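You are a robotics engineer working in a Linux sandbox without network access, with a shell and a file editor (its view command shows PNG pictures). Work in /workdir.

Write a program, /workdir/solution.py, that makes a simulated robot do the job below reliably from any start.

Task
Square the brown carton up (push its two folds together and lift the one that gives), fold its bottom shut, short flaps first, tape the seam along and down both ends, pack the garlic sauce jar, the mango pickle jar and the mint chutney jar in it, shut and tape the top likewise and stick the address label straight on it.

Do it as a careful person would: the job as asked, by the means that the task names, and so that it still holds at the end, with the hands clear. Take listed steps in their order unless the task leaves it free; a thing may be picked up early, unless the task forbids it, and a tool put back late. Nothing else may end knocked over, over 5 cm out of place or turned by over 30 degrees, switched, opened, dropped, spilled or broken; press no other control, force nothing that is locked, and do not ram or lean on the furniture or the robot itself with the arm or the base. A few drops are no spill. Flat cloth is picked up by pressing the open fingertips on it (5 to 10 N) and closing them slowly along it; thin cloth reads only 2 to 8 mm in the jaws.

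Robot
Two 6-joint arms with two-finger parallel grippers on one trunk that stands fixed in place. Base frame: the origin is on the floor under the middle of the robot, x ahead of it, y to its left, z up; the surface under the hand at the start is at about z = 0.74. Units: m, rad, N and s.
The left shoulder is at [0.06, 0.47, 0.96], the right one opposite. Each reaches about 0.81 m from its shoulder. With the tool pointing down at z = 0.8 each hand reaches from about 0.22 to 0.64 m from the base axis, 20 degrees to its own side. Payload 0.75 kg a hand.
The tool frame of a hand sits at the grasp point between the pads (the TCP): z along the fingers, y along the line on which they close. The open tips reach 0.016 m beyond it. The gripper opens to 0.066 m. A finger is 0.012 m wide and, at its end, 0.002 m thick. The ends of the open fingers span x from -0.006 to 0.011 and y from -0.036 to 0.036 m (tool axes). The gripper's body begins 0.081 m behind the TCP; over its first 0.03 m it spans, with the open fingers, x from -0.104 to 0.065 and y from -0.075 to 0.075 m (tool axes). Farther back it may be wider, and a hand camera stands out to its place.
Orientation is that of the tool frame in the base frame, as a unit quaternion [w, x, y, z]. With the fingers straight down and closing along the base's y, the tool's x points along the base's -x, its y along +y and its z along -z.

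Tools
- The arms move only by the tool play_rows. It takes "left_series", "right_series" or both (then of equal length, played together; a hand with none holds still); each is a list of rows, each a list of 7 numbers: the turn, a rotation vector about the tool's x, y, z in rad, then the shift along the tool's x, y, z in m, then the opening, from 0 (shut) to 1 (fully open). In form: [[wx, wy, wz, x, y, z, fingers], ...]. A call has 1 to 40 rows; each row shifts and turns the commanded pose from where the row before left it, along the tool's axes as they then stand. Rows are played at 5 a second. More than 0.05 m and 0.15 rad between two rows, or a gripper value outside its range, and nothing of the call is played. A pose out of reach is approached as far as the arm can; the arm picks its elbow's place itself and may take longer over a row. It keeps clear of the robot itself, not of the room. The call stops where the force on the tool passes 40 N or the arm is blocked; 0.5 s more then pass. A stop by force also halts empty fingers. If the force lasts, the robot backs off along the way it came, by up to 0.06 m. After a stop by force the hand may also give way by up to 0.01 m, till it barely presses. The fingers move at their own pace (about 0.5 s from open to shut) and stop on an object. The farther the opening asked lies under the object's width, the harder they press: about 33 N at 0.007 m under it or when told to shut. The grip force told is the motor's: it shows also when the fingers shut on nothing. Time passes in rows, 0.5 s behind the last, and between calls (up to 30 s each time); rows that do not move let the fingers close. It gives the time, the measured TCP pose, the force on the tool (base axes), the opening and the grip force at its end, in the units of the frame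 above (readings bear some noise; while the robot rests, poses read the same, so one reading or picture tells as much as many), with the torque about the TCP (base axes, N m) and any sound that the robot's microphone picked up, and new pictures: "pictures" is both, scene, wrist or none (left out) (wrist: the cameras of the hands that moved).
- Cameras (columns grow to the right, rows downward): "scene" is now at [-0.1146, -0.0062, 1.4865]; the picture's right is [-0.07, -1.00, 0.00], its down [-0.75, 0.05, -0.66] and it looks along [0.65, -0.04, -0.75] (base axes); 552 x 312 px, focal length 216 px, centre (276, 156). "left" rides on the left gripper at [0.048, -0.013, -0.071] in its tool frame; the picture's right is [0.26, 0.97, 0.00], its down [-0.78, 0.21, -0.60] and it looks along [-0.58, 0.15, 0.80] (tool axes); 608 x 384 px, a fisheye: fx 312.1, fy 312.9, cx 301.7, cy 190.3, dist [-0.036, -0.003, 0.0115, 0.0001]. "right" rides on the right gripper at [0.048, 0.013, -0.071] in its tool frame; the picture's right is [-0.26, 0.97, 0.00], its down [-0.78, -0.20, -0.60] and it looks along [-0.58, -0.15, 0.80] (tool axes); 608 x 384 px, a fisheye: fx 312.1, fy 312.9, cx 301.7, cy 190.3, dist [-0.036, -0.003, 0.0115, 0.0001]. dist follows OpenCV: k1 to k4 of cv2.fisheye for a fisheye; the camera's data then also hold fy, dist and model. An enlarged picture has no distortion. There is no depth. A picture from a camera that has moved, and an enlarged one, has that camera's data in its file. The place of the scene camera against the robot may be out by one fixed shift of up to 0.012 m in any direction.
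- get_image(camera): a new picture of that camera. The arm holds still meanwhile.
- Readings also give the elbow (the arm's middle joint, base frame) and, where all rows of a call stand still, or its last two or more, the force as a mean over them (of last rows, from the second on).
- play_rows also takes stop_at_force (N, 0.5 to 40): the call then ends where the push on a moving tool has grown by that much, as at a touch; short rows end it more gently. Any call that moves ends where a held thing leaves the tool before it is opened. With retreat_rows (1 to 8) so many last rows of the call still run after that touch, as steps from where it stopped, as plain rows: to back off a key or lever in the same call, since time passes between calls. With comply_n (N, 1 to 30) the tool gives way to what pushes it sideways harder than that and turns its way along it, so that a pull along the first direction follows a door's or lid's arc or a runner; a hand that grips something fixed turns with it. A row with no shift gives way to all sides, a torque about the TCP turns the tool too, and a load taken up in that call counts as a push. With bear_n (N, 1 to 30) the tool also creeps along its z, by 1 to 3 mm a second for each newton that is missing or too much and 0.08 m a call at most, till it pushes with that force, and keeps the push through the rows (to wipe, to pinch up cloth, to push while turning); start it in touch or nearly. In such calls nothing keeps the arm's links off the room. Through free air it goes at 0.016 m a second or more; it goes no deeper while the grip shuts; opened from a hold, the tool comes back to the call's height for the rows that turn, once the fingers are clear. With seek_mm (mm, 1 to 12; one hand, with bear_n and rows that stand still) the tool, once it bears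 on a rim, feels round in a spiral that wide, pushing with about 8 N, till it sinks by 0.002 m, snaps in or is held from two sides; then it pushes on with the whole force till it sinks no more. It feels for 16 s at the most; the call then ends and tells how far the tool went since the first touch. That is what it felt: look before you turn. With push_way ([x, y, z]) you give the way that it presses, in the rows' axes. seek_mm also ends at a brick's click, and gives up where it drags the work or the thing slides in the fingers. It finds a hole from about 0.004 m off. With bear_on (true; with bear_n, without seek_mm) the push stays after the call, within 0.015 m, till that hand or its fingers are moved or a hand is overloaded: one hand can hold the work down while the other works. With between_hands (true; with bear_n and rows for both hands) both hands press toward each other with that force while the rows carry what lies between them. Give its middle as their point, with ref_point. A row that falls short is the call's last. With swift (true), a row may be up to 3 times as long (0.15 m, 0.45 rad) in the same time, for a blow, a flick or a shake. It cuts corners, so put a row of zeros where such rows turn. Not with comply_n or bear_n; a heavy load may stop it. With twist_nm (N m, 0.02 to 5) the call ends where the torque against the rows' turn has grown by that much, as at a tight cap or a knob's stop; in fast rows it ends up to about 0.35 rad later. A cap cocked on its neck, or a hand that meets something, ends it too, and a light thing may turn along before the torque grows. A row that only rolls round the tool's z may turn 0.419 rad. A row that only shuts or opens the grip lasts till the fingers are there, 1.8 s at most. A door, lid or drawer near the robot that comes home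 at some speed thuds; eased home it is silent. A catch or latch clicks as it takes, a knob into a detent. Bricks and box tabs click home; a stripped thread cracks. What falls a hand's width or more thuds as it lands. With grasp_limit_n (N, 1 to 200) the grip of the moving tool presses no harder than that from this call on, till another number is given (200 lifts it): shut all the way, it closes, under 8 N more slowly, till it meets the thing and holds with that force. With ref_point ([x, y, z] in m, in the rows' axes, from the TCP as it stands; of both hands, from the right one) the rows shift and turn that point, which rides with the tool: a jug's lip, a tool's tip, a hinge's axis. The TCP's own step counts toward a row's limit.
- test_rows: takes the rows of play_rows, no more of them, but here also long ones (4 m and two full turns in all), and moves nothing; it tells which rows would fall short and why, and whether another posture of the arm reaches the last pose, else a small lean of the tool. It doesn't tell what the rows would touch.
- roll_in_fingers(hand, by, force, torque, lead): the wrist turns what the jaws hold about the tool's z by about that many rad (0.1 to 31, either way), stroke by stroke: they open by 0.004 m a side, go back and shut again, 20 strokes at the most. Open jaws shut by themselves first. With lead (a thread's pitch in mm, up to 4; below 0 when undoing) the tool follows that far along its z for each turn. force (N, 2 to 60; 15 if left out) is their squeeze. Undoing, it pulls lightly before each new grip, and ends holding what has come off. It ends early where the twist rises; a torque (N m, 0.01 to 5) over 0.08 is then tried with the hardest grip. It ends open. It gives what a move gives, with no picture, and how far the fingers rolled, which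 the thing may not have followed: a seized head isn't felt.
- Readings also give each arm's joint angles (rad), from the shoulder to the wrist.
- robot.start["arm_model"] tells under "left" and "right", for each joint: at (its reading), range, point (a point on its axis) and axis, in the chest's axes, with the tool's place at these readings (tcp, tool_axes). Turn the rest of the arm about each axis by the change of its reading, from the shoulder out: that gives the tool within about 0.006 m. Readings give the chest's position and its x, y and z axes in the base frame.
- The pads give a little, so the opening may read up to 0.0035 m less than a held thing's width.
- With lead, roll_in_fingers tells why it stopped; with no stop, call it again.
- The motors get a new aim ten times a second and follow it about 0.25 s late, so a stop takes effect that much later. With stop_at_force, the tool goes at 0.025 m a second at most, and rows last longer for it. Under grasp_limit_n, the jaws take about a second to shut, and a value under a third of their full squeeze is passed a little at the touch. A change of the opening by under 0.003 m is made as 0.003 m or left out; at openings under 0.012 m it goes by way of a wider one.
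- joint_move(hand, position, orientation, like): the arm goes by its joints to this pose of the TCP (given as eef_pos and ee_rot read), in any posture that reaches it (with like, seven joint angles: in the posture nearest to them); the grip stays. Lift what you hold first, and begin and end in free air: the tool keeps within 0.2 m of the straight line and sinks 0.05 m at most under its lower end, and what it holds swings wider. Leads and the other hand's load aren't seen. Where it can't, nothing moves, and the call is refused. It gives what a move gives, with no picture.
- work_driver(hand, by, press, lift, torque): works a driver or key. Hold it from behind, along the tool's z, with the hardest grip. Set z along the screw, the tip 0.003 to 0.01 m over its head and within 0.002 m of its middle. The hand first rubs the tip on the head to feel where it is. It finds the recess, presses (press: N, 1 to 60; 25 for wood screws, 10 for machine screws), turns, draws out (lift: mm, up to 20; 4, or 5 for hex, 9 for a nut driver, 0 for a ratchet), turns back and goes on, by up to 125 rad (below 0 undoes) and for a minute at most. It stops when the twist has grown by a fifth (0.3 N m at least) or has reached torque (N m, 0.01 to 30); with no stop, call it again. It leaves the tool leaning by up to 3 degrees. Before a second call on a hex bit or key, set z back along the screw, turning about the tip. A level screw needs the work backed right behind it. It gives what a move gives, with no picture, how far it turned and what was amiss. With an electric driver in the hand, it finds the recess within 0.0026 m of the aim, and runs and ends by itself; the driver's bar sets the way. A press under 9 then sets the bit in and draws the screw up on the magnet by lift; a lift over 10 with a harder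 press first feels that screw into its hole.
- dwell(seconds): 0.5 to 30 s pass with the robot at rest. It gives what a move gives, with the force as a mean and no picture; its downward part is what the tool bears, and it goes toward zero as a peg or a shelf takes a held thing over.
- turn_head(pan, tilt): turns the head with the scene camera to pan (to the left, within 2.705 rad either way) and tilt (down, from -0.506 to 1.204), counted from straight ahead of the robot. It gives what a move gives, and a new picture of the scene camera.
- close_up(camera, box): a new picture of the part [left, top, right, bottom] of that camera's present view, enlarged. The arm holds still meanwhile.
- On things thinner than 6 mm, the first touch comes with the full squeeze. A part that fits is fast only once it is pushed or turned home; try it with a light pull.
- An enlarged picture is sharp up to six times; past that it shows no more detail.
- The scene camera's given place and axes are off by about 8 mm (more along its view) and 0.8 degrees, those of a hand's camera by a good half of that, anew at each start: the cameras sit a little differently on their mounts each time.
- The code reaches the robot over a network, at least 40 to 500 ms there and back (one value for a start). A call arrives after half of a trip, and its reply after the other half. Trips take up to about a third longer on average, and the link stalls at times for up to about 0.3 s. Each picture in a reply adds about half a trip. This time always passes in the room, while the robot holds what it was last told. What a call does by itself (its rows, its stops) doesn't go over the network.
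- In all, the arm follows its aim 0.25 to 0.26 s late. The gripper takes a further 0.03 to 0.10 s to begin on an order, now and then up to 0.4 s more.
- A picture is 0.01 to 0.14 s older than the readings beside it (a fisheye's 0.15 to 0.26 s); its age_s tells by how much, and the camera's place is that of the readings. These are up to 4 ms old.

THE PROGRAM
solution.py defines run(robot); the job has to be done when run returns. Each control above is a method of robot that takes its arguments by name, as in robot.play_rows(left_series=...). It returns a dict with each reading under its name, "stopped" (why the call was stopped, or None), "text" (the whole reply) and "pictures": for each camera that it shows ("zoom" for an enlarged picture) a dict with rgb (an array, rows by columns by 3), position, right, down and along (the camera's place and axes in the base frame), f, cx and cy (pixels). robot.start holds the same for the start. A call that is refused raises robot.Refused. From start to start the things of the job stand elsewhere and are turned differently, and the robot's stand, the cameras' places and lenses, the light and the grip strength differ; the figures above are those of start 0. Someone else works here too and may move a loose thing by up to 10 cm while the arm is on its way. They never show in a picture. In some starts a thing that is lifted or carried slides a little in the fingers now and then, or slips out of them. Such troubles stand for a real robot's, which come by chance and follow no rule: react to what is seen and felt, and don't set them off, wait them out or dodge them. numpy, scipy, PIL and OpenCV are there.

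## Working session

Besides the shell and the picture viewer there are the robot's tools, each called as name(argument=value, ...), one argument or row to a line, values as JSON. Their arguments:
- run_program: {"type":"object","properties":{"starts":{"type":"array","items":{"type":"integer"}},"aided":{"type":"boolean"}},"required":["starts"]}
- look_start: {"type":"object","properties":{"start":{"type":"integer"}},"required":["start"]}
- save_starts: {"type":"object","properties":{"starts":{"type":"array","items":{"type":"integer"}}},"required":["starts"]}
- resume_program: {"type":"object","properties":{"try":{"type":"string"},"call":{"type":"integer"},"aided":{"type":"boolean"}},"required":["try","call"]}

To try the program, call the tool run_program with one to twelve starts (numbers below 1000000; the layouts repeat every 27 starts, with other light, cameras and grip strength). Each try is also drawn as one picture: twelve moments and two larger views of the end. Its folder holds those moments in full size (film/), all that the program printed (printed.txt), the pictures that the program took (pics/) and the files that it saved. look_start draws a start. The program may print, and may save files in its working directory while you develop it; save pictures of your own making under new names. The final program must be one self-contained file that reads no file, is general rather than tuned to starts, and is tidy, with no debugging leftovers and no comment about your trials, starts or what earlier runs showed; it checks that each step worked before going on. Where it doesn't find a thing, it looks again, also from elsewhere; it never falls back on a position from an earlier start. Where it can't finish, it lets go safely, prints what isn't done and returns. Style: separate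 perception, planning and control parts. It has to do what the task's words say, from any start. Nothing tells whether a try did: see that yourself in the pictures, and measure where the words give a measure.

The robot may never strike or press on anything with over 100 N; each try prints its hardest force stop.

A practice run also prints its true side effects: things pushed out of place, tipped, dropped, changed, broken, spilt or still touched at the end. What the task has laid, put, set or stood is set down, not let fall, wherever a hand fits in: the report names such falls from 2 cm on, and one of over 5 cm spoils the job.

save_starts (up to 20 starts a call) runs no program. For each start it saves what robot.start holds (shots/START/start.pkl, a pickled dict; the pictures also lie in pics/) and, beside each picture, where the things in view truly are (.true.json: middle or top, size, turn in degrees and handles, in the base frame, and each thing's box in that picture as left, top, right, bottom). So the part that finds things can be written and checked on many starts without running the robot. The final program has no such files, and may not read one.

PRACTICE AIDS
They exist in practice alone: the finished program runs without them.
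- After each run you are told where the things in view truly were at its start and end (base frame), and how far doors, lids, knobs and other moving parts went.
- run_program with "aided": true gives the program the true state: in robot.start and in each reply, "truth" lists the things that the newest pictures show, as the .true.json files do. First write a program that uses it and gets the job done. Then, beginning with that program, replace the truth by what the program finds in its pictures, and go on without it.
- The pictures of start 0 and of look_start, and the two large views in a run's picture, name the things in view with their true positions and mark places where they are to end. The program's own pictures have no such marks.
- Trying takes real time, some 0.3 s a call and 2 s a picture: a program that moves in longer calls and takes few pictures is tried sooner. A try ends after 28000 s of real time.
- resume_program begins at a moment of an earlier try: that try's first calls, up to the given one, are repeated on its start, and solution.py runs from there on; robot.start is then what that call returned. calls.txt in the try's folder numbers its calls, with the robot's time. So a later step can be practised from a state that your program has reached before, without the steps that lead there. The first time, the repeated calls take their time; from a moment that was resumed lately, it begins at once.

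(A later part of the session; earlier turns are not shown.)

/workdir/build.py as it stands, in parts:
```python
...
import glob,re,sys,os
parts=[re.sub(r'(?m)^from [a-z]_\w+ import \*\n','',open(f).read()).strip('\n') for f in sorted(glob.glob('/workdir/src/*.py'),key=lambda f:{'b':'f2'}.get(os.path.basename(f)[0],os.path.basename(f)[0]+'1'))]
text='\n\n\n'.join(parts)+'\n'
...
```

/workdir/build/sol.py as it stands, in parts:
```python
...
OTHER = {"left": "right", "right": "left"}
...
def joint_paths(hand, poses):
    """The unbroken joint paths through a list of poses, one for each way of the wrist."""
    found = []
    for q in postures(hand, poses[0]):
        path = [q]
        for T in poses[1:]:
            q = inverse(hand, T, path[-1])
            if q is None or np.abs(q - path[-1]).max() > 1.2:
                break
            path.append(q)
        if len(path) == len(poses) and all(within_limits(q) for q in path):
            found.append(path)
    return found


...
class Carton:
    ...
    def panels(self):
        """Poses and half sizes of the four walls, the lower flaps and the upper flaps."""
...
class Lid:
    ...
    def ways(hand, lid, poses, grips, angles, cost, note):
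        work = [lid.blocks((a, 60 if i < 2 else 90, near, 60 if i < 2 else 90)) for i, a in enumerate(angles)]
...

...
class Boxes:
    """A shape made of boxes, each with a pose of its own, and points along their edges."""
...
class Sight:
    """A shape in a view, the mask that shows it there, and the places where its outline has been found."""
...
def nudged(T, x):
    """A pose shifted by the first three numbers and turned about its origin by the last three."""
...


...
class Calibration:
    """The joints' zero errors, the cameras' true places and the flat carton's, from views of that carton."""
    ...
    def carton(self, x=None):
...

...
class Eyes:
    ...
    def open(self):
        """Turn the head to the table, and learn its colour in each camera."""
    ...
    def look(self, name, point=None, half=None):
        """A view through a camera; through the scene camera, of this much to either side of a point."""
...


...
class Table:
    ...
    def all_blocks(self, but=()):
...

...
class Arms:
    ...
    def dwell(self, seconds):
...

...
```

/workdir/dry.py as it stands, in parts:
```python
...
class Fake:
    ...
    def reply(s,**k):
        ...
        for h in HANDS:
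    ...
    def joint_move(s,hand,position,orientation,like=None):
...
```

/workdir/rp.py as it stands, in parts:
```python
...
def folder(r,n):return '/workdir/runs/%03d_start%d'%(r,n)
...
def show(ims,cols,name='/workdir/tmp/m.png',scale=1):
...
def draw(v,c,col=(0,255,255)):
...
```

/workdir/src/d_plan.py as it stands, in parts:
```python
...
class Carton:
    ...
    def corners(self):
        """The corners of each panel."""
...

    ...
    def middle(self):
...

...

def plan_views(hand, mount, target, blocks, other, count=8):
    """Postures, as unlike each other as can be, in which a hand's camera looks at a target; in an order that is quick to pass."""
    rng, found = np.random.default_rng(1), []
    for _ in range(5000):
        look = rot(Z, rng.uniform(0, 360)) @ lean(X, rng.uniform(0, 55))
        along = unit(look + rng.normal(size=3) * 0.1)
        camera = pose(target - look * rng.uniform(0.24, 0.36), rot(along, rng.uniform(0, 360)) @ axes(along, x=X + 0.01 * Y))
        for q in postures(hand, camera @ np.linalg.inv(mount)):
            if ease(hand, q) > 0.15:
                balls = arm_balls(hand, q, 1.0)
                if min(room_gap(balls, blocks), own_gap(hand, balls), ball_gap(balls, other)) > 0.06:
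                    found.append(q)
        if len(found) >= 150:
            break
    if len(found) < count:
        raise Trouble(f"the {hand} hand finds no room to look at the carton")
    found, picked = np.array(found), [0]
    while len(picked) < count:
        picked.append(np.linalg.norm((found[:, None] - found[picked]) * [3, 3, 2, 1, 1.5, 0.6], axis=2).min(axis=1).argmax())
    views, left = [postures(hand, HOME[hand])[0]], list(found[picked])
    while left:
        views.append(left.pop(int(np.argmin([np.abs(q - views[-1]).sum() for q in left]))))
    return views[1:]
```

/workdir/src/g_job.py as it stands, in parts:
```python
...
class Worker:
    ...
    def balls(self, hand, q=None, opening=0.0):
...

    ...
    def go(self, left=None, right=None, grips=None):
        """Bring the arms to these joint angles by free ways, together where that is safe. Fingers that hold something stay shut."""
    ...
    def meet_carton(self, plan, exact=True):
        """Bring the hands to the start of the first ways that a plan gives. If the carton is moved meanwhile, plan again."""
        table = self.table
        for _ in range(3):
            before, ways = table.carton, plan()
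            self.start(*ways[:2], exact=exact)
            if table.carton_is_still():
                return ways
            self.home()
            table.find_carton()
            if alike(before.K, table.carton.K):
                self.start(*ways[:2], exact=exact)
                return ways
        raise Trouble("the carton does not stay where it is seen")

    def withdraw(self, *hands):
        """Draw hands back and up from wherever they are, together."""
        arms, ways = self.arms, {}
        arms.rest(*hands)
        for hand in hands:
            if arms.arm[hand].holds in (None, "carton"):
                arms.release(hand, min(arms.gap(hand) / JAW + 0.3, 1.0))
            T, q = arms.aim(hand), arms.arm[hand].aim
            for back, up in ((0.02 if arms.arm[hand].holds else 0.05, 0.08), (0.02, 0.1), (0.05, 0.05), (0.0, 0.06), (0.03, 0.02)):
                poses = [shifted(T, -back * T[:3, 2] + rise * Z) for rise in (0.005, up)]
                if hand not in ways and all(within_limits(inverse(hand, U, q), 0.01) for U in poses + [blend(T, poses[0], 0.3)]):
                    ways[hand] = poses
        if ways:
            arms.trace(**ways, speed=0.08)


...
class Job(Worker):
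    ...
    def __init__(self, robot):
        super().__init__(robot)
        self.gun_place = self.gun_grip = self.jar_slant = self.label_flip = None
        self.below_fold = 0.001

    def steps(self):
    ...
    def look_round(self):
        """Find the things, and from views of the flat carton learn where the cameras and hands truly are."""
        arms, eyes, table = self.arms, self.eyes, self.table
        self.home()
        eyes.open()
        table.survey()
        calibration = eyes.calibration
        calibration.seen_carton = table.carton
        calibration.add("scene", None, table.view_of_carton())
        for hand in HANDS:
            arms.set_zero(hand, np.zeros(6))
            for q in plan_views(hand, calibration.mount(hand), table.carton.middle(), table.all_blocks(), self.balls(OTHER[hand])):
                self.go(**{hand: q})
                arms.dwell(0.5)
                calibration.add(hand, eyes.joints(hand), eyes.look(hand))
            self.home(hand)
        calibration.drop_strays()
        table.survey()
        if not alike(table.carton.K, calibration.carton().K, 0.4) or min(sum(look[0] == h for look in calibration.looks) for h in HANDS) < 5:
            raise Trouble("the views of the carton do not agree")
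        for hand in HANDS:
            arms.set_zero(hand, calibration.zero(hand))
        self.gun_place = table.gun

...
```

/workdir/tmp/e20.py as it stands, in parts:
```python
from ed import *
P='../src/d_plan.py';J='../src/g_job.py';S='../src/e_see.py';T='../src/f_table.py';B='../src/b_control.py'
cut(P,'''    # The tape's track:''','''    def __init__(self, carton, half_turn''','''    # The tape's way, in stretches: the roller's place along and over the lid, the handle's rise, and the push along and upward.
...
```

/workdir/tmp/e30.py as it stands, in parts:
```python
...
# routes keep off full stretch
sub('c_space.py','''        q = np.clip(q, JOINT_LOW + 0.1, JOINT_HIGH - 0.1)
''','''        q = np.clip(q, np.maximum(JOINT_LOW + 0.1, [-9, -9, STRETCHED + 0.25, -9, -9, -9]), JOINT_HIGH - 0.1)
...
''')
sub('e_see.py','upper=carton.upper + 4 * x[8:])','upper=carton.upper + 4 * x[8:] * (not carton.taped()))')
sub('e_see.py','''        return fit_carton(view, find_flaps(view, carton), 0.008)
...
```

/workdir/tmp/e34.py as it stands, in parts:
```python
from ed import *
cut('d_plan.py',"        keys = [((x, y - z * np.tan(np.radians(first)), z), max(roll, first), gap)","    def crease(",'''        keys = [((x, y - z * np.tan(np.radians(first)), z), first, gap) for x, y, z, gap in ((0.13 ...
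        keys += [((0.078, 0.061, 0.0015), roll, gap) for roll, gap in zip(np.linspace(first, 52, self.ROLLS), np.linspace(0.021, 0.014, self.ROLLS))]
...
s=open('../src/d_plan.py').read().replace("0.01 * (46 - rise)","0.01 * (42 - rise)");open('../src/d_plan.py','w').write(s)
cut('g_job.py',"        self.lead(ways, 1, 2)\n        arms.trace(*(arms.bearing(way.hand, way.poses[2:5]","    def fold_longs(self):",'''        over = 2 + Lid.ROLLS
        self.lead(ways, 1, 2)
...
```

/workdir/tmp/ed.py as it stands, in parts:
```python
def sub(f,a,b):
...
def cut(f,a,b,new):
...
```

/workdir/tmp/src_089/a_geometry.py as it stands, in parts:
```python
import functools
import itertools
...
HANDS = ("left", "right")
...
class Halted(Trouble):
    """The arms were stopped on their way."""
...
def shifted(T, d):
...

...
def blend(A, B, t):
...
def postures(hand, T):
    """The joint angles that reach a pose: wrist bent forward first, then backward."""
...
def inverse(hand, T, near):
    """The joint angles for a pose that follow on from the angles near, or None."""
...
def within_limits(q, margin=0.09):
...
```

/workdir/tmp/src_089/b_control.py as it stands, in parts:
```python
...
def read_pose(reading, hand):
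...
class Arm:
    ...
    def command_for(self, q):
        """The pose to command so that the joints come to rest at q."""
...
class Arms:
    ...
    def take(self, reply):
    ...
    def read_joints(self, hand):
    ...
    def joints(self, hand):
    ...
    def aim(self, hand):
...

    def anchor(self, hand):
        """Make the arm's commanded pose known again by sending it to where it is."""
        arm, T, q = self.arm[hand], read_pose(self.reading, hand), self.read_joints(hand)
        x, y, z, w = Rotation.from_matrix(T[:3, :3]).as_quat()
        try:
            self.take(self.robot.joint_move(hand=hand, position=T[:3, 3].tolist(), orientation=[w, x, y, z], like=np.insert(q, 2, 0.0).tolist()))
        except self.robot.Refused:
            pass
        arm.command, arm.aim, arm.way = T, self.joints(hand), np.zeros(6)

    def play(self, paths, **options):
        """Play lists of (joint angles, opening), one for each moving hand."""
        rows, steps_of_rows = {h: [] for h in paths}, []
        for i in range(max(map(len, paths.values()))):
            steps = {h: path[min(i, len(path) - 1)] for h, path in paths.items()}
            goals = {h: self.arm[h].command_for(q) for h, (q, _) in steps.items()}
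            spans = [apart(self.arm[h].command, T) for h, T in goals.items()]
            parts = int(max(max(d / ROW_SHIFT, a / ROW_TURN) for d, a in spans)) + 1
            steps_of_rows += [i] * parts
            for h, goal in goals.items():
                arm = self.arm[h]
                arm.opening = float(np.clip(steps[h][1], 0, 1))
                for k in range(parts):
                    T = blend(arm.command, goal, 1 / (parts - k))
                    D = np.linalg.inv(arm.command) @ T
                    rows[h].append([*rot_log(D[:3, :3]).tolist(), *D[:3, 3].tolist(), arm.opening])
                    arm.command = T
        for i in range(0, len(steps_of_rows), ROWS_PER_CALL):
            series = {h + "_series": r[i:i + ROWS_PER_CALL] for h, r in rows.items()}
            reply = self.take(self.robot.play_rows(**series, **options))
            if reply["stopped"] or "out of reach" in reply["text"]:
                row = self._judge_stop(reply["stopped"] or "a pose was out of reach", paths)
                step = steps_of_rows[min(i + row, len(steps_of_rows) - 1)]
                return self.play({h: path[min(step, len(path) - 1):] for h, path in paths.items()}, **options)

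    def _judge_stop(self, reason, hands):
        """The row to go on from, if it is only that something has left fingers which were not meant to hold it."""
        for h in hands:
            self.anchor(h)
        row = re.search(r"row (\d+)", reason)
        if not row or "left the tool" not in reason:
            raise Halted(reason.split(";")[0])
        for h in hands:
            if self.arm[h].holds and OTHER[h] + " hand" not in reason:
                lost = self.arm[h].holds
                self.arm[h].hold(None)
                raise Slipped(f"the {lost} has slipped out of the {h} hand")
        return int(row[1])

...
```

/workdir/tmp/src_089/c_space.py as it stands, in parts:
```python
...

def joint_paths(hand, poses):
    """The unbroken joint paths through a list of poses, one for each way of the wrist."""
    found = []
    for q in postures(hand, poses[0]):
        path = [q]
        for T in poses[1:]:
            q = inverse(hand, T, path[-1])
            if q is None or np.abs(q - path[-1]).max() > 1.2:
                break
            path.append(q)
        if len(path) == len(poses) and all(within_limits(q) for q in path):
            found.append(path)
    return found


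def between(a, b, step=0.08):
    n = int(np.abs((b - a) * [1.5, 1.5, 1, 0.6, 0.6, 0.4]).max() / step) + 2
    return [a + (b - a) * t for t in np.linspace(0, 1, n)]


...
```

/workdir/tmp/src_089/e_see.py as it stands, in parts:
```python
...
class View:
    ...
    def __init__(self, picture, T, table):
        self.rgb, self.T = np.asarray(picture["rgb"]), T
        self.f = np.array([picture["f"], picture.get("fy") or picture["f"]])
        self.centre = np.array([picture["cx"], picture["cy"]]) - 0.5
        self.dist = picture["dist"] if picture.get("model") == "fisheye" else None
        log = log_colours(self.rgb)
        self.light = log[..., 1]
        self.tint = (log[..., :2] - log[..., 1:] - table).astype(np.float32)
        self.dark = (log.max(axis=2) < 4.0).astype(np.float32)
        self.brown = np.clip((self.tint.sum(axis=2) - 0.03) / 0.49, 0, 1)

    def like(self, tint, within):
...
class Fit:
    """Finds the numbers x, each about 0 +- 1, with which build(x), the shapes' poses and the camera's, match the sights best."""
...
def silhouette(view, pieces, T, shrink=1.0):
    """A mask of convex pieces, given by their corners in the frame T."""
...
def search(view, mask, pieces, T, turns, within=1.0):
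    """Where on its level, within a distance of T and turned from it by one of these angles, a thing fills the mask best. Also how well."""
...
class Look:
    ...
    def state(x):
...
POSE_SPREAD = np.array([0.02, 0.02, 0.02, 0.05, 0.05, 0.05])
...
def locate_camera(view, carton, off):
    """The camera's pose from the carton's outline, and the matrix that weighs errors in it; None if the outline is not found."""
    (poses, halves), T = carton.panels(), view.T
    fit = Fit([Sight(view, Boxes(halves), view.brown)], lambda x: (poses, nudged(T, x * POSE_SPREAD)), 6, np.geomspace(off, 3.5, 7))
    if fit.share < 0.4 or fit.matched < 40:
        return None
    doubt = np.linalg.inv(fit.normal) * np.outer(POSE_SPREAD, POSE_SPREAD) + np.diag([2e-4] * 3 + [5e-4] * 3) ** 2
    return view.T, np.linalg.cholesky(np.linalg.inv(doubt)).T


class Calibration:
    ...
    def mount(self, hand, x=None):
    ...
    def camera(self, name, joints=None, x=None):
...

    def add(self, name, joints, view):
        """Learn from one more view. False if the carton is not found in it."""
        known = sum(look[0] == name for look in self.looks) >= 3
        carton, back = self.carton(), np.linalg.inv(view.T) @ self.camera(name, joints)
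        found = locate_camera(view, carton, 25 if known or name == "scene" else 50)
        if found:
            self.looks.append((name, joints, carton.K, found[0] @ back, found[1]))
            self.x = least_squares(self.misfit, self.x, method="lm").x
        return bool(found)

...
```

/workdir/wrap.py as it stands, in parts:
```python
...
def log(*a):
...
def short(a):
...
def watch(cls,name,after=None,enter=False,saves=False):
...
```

```bash
cd /workdir/tmp; cat > e1.py <<'E'
from ed import *
cut('b_control.py',"    def anchor(self, hand):","    def play(self",'''    def send(self, hand, T, q):
        """Send an arm by its joints to a pose and the joint angles that go with it, both as they are read."""
        x, y, z, w = Rotation.from_matrix(T[:3, :3]).as_quat()
        self.take(self.robot.joint_move(hand=hand, position=T[:3, 3].tolist(), orientation=[w, x, y, z], like=np.insert(q, 2, 0.0).tolist()))
        self.arm[hand].command = T

    def anchor(self, hand):
        """Make the arm's commanded pose known again by sending it to where it is."""
        arm = self.arm[hand]
        arm.command = read_pose(self.reading, hand)
        with contextlib.suppress(self.robot.Refused):
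            self.send(hand, arm.command, self.read_joints(hand))
        arm.aim, arm.way = self.joints(hand), np.zeros(6)

''')
cut('b_control.py','''            if reply["stopped"] or "out of reach" in reply["text"]:''','''        row = re.search(r"row''','''            short = re.search(r"(\\w+) hand out of reach.*?row (\\d+)", reply["text"])
            if reply["stopped"] or short:
                for h in paths:
                    self.anchor(h)
                row = self._judge_stop(reply["stopped"], paths) if reply["stopped"] else int(short[2])
                step = steps_of_rows[min(i + row, len(steps_of_rows) - 1)]
                rest = {h: path[min(step, len(path) - 1):] for h, path in paths.items()}
                if not reply["stopped"]:
                    rest[short[1]] = self._pass_straight_wrist(short[1], rest[short[1]])
                return self.play(rest, **options)

    def _pass_straight_wrist(self, hand, path):
        """Rows can stick where the wrist is straight. Go on by the joints till it is bent again, and give the rest of the path."""
        arm, bent = self.arm[hand], [i for i, (q, _) in enumerate(path) if abs(q[4]) > 0.15]
        if abs(arm.aim[4]) > 0.2 or not bent:
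            raise Halted("a pose was out of reach")
        q = path[bent[0]][0]
        self.send(hand, arm.command_for(q), q - arm.zero)
        return path[bent[0]:]

    def _judge_stop(self, reason, hands):
        """The row to go on from, if it is only that something has left fingers which were not meant to hold it."""
''')
cut('g_job.py',"            T, q = arms.aim(hand), arms.arm[hand].aim\n","        if ways:",'''            T, q = arms.aim(hand), arms.arm[hand].aim
            for back, up in ((0.02 if arms.arm[hand].holds else 0.05, 0.08), (0.02, 0.1), (0.05, 0.05), (0.0, 0.06), (0.03, 0.02)):
                poses = [T] + [shifted(T, -back * T[:3, 2] + rise * Z) for rise in (0.005, up)]
                path = joint_path(hand, q, [blend(a, b, t) for a, b in zip(poses, poses[1:]) for t in np.linspace(0.1, 1, 10)], 0.01, 0.3)
                if path and hand not in ways:
                    ways[hand] = poses[1:]
''')
import re
for f in ('a_geometry.py','c_space.py'):
    if 'def joint_paths' in open('/workdir/src/'+f).read():
        cut(f,"def joint_paths(hand, poses):","\n\ndef between",'''def joint_path(hand, q, poses, margin=0.09, jump=1.2):
    """The unbroken joint path that leads on from q through a list of poses, or None."""
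    path = [q]
    for T in poses:
        q = inverse(hand, T, path[-1])
        if not within_limits(q, margin) or np.abs(q - path[-1]).max() > jump:
            return None
        path.append(q)
    return path


def joint_paths(hand, poses):
    """The joint paths through a list of poses, one for each way of the wrist."""
    return list(filter(None, (joint_path(hand, q, poses[1:]) for q in postures(hand, poses[0]) if within_limits(q))))
''')
sub('a_geometry.py',"import functools","import contextlib\nimport functools")
sub('e_see.py',"""        self.brown = np.clip((self.tint.sum(axis=2) - 0.03) / 0.49, 0, 1)
""","""        red, _, blue = np.exp(log.transpose(2, 0, 1))
        burnt_out = np.clip((red - 246) / 8, 0, 1) * (red - blue - 10) / 50
        self.brown = np.clip(np.maximum((self.tint.sum(axis=2) - 0.03) / 0.49, burnt_out), 0, 1)
""")
E
python3 e1.py; cd ..; head -12 src/a_geometry.py; python3 build.py
cat >> wrap.py <<'E'
watch(Arms,'swing',lambda s,r,**k:None if max(np.abs(s.joints(h)-s.arm[h].aim).max() for h in HANDS)<0.25 else 'POSTURE OFF %s'%[(s.joints(h)-s.arm[h].aim).round(2) for h in HANDS])
watch(Arms,'_pass_straight_wrist',lambda s,r,*a:'hop')
E
cat > tmp/q3.py <<'E'
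import sys;sys.path.insert(0,'/workdir')
from rp import *
import io
for r,n in [(int(a.split(':')[0]),int(a.split(':')[1])) for a in sys.argv[1:]]:
    d=folder(r,n);out=io.StringIO();job=state(d,0,out)
    try:job.look_round()
    except Trouble as e:print('trouble',e)
    except Stop:print('stop')
    print(r,n,out.getvalue().count('not found'),[l[11:] for l in out.getvalue().split('\n') if 'look_round' in l]);print('   was',[l[11:].strip() for l in open(d+'/log.txt') if 'look_round' in l])
E
python3 tmp/q3.py 89:249 86:219 89:254 86:221
```

```text
import contextlib
import functools
import itertools
import re

import cv2
import numpy as np
from scipy.optimize import least_squares
from scipy.spatial.transform import Rotation

# ======================================================================
# Geometry
2729 lines
89 249 2 ['look_round zero L[-0.1  0.3 -0.8  0.4  0.7  3.1] R[ 0.3  0.5 -0.8 -0.3  0.7  0.7] looks 15 [6s]']
   was []
86 219 0 ['look_round zero L[-0.7  0.  -0.2  0.7  0.9 -2.1] R[ 0.2 -0.1 -0.2  0.6 -1.1  3. ] looks 17 [7s]']
   was ['look_round zero L[-0.7 -0.1 -0.   0.7  0.9 -2. ] R[ 0.2 -0.1 -0.2  0.6 -1.1  3.1] looks 15 [9s]']
89 254 3 ['look_round zero L[-0.4 -0.  -0.  -0.7  0.4 -0.4] R[ 0.7 -0.4  0.5 -0.8 -2.4  1.1] looks 14 [6s]']
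   was ['look_round zero L[-0.4 -0.  -0.  -0.7  0.4 -0.4] R[ 0.7 -0.4  0.5 -0.8 -2.4  1.1] looks 14 [8s]']
86 221 0 ['look_round zero L[-1.1 -0.5  0.3  2.8  1.2 -5.3] R[ 1.4  0.2 -0.2 -2.5 -0.8  2. ] looks 17 [7s]']
   was ['look_round zero L[-1.1 -0.5  0.2  2.7  1.2 -5.4] R[ 1.3  0.2 -0.2 -2.5 -0.8  2. ] looks 16 [9s]']
```

```bash
cd /workdir; cat > tmp/q4.py <<'E'
import sys;sys.path.insert(0,'/workdir')
from rp import *
import io
ims=[]
_add=Calibration.add
def add(s,name,joints,view):
    c=s.carton();T=view.T.copy();im=draw(view,c,(255,0,255));r=_add(s,name,joints,view)
    if not r:
        view.rgb=im;ims.append(draw(view,c,(0,0,255)));ims.append(view.brown)
        (poses, halves) = c.panels();view.T=T
        fit = Fit([Sight(view, Boxes(halves), view.brown)], lambda x: (poses, nudged(T, x * POSE_SPREAD)), 6, np.geomspace(25, 3.5, 7));print(fit.share,fit.matched)
    return r
Calibration.add=add
for r,n in [(int(a.split(':')[0]),int(a.split(':')[1])) for a in sys.argv[1:]]:
    d=folder(r,n);out=io.StringIO();job=state(d,0,out);job.look_round()
show(ims,4,scale=0.6)
E
python3 tmp/q4.py 89:249 89:254 89:251
```

```text
0.3006993006993007 43
0.2605633802816901 37
0.3484848484848485 46
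0.20666666666666667 31
0.37735849056603776 60
```

View /workdir/tmp/m.png

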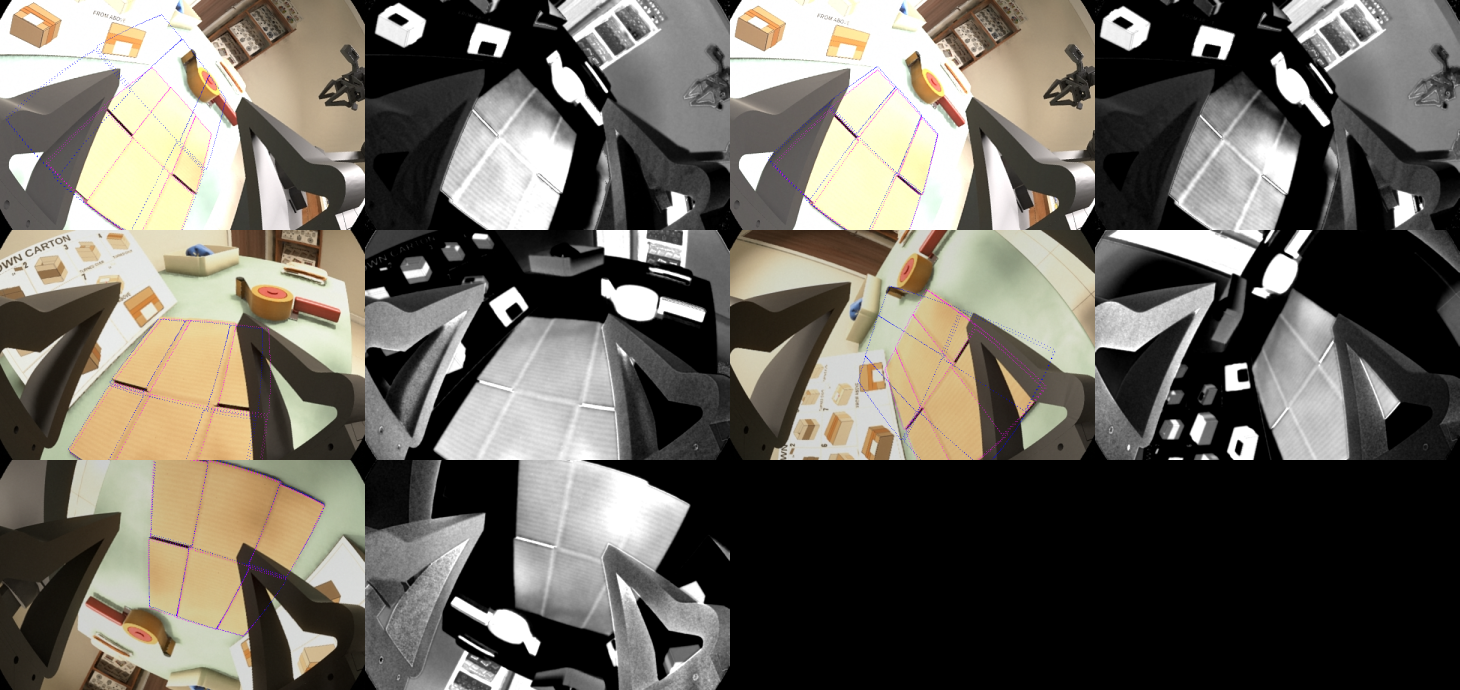

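```bash
cd /workdir/tmp; cat > e1.py <<'E'
from ed import *
sub('e_see.py',"""    fit = Fit([Sight(view, Boxes(halves), view.brown)], lambda x: (poses, nudged(T, x * POSE_SPREAD)), 6, np.geomspace(off, 3.5, 7))
""","""    card = view.brown[(silhouette(view, carton.corners(), np.eye(4)) > 0) & (view.brown > 0.4)]
    mask = view.brown / np.percentile(np.r_[card, 1.0], 30)
    fit = Fit([Sight(view, Boxes(halves), mask)], lambda x: (poses, nudged(T, x * POSE_SPREAD)), 6, np.geomspace(off, 3.5, 7))
""")
sub('e_see.py',"""        known = sum(look[0] == name for look in self.looks) >= 3
        carton, back = self.carton(), np.linalg.inv(view.T) @ self.camera(name, joints)
        found = locate_camera(view, carton, 25 if known or name == "scene" else 50)
""","""        carton, back = self.carton(), np.linalg.inv(view.T) @ self.camera(name, joints)
        found = locate_camera(view, carton, 25 if self.count(name) >= 3 or name == "scene" else 50)
""")
sub('e_see.py',"""    def add(self, name, joints, view):""","""    def count(self, name):
        return sum(look[0] == name for look in self.looks)

    def add(self, name, joints, view):""")
sub('g_job.py',"""            for q in plan_views(hand, calibration.mount(hand), table.carton.middle(), table.all_blocks(), self.balls(OTHER[hand])):
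                self.go(**{hand: q})
                arms.dwell(0.5)
                calibration.add(hand, eyes.joints(hand), eyes.look(hand))
""","""            for _ in range(3):
                for q in plan_views(hand, calibration.mount(hand), table.carton.middle(), table.all_blocks(), self.balls(OTHER[hand]), self.chance):
                    self.go(**{hand: q})
                    arms.dwell(0.5)
                    calibration.add(hand, eyes.joints(hand), eyes.look(hand))
                if calibration.count(hand) >= 6:
                    break
""")
sub('g_job.py',"min(sum(look[0] == h for look in calibration.looks) for h in HANDS) < 5","min(map(calibration.count, HANDS)) < 5")
sub('g_job.py',"        self.below_fold = 0.001\n","        self.below_fold, self.chance = 0.001, np.random.default_rng(1)\n")
sub('d_plan.py',"def plan_views(hand, mount, target, blocks, other, count=8):","def plan_views(hand, mount, target, blocks, other, rng, count=8):")
sub('d_plan.py',"    rng, found = np.random.default_rng(1), []\n","    found = []\n")
E
python3 e1.py; cd ..; python3 build.py; python3 tmp/q3.py 89:249 86:219 89:254 86:221 89:251 86:225 86:233 89:261 86:216
```

```text
2736 lines
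89 249 2 ['look_round zero L[-0.1  0.4 -0.8  0.4  0.7  3.1] R[ 0.2  0.5 -0.8 -0.3  0.7  0.7] looks 15 [6s]']
   was []
86 219 0 ['look_round zero L[-0.7  0.  -0.2  0.7  0.9 -2.1] R[ 0.2 -0.1 -0.2  0.6 -1.1  3. ] looks 17 [7s]']
   was ['look_round zero L[-0.7 -0.1 -0.   0.7  0.9 -2. ] R[ 0.2 -0.1 -0.2  0.6 -1.1  3.1] looks 15 [9s]']
89 254 0 ['look_round zero L[-0.4 -0.1  0.1 -0.7  0.4 -0.3] R[ 0.8 -0.4  0.5 -0.8 -2.4  1. ] looks 17 [7s]']
   was ['look_round zero L[-0.4 -0.  -0.  -0.7  0.4 -0.4] R[ 0.7 -0.4  0.5 -0.8 -2.4  1.1] looks 14 [8s]']
86 221 0 ['look_round zero L[-1.1 -0.5  0.3  2.8  1.2 -5.3] R[ 1.4  0.2 -0.2 -2.5 -0.8  2. ] looks 17 [7s]']
   was ['look_round zero L[-1.1 -0.5  0.2  2.7  1.2 -5.4] R[ 1.3  0.2 -0.2 -2.5 -0.8  2. ] looks 16 [9s]']
89 251 0 ['look_round zero L[-1.4 -0.5  0.5  4.1 -0.1 -0.9] R[ 1.6  0.3  0.4 -6.2 -0.8  1. ] looks 17 [7s]']
   was ['look_round zero L[-1.4 -0.4  0.4  4.1 -0.1 -0.8] R[ 1.7  0.3  0.4 -6.2 -0.8  0.8] looks 15 [9s]']
86 225 0 ['look_round zero L[-0.8  0.2 -0.5  1.5 -0.5  2.4] R[-1.5  0.1 -0.7  5.  -0.9 -0.6] looks 17 [6s]']
   was ['look_round zero L[-0.8  0.1 -0.4  1.6 -0.5  2.4] R[-1.3  0.1 -0.8  5.  -0.9 -0.4] looks 16 [10s]']
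86 233 0 ['look_round zero L[ 1.4  0.3 -0.5 -3.8 -0.2 -1.8] R[-0.3 -0.5  0.5  0.5 -0.5 -2.5] looks 17 [6s]']
   was ['look_round zero L[ 1.4  0.3 -0.5 -3.8 -0.2 -1.9] R[-0.3 -0.5  0.5  0.5 -0.5 -2.5] looks 16 [9s]']
89 261 0 ['look_round zero L[ 1.   0.6 -0.3 -3.  -1.3 -3.8] R[-0.2 -0.3  0.2  0.6 -0.9  3.3] looks 17 [7s]']
   was ['look_round zero L[ 1.   0.4 -0.2 -2.9 -1.2 -4. ] R[-0.3 -0.3  0.2  0.6 -0.9  3.2] looks 16 [9s]']
86 216 0 ['look_round zero L[-0.  -0.1  0.2 -0.5  0.1 -2.6] R[-1.6 -0.5  0.5  4.6 -0.3 -1.5] looks 16 [8s]']
   was ['look_round zero L[-0.  -0.1  0.2 -0.4  0.1 -2.6] R[-1.6 -0.5  0.5  4.6 -0.3 -1.5] looks 16 [11s]']
```

```bash
cd /workdir; for s in 254 261; do echo == $s; awk '/== squaring/,/== folding/' runs/089_start$s/log.txt | cut -c1-200; done
```

```text
== 254
  78   150 == squaring the carton up
  78   150 > bring SQUARING
  78   150   place [(455 -110 746) y-77.0 sq2 lies up[0, 0, 0, 0] lo[0, 0, 0, 0] 0.4092] 
  78   150   > carry (455 -110 746) y-77.0 sq2 lies up[0, 0, 0, 0] lo[0, 0, 0, 0]
  78   150     > start l:(0.0,8,-1):1.00 r:(0.0,8,-1):1.00
  86   170     find_carton (462 -112 746) y-73.3 sq2 lies up[0, 0, 0, 0] lo[0, 0, 0, 0]  
  86   170 > start l::0.44 r::0.86
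  98   188 touch_folds slack (-6 0 2) right z 14.0 miss 5.8 
 101   191 lift_fold None below 0.0020 
 101   191 > withdraw left right
 108   200 find_carton (466 -125 746) y-73.3 sq2 lies up[0, 0, 0, 0] lo[0, 0, 0, 0]  
 108   200 > bring SQUARING
 108   200 > start l::0.44 r::0.62
 117   214 touch_folds slack (-3 0 -5) right z 6.5 miss -0.5 
 128   228 lift_fold None below 0.0008 
 128   228 > withdraw left right
 135   237 find_carton (469 -138 746) y-73.9 sq2 lies up[0, 0, 0, 0] lo[0, 0, 0, 0]  
 135   237 > bring SQUARING
 135   237 > start l::0.37 r::0.79
 146   254 touch_folds slack (-2 0 -3) right z 9.5 miss 0.3 
 155   264 lift_fold (26, 0.046) below 0.0008 
 174   296 find_carton (474 -170 814) y-75.3 sq88 lies up[0, 0, 0, 0] lo[0, 0, 0, 0] | TRUE (470 -174 814) y-75.9 z[0.97 0.24 0.  ] sq88  
 174   296 == folding the bottom shut
== 261
  78   136 == squaring the carton up
  78   136 > bring SQUARING
  78   136   place [(425 -200 746) y-99.0 sq2 lies up[0, 0, 0, 0] lo[0, 0, 0, 0] 0.02273] [9s]
  78   136   > move_gun_aside
  78   136     > take_gun
  78   136       > start r:-4:0.59
  81   155       find_gun right (461 -466 769) y-5.3 moved 1.3 | TRUE (457 -466 769) y-6.0 tilt0 
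  83   157       find_gun right (459 -468 769) y-6.4 moved 2.9 | TRUE (457 -466 769) y-6.0 tilt0 
  85   159       grasp right tape gun gap 0.0221 miss (1 0 -0) 
  86   161     > lay_gun (420 -535 769)
  94   179       find_gun right (428 -531 769) y10.8 moved 9.1 | TRUE (422 -532 769) y10.0 tilt0 
  96   186     find_carton (440 -197 746) y-109.3 sq2 lies up[0, 0, 0, 0] lo[0, 0, 0, 0] | TRUE (437 -196 746) y-108.7 z[ 0.95 -0.32 -0.  ] sq2  
  96   186   place [(440 -215 746) y-77.0 sq2 lies up[0, 0, 0, 0] lo[0, 0, 0, 0] 0.2567] [9s]
  96   186   > carry (440 -215 746) y-77.0 sq2 lies up[0, 0, 0, 0] lo[0, 0, 0, 0]
  96   186     > start l:(-0.085,16,-1):0.63 r:(0.0,8,-1):1.00
 104   210     find_carton (442 -211 746) y-81.6 sq2 lies up[0, 0, 0, 0] lo[0, 0, 0, 0] | TRUE (438 -211 746) y-80.8 z[ 0.99  0.16 -0.01] sq2  
 104   210 > start l::0.11 r::0.26
 113   223 touch_folds slack (-2 0 -4) right z 8.8 miss -0.3 
 124   235 lift_fold None below -0.0002 
 124   235 > withdraw left right
 131   244 find_carton (444 -221 746) y-82.8 sq2 lies up[0, 0, 0, 0] lo[0, 0, 0, 0] | TRUE (441 -221 746) y-82.2 z[ 0.99  0.14 -0.01] sq2  
 131   244 > bring SQUARING
 131   244   place [(440 -215 746) y-77.0 sq2 lies up[0, 0, 0, 0] lo[0, 0, 0, 0] 0.2567] [9s]
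 131   244   > carry (440 -215 746) y-77.0 sq2 lies up[0, 0, 0, 0] lo[0, 0, 0, 0]
 131   244     > start l:(-0.085,16,-1):0.57 r:(0.0,8,-1):1.00
 139   268     find_carton (443 -217 746) y-78.9 sq2 lies up[0, 0, 0, 0] lo[0, 0, 0, 0] | TRUE (439 -216 746) y-78.4 z[ 0.98  0.2  -0.01] sq2  
 139   268 > start l::0.19 r::0.15
 151   285 touch_folds slack (-2 -0 -1) right z 11.8 miss 1.9 
 154   288 lift_fold None below 0.0008 
 154   288 > withdraw left right
 161   296 find_carton (446 -229 746) y-78.9 sq2 lies up[0, 0, 0, 0] lo[0, 0, 0, 0] | TRUE (443 -229 746) y-78.8 z[ 0.98  0.19 -0.02] sq2  
 161   296 > bring SQUARING
 161   296   place [(440 -215 746) y-77.0 sq2 lies up[0, 0, 0, 0] lo[0, 0, 0, 0] 0.2567] [9s]
 161   296   > carry (440 -215 746) y-77.0 sq2 lies up[0, 0, 0, 0] lo[0, 0, 0, 0]
 161   296     > start l:(-0.085,16,-1):0.36 r:(0.0,8,-1):1.00
 169   321     find_carton (443 -217 746) y-77.4 sq2 lies up[0, 0, 0, 0] lo[0, 0, 0, 0] | TRUE (440 -217 746) y-77.2 z[ 0.97  0.22 -0.02] sq2  
 169   321 > start l::0.25 r::0.21
 181   337 touch_folds slack (-2 0 -2) right z 10.2 miss 1.4 
 190   346 lift_fold (26, 0.046) below 0.0008 
 209   378 find_carton (450 -248 814) y-78.1 sq87 lies up[0, 0, 0, 0] lo[0, 0, 0, 0] | TRUE (446 -248 813) y-77.9 z[0.98 0.21 0.  ] sq86  
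 209   378 == folding the bottom shut
```

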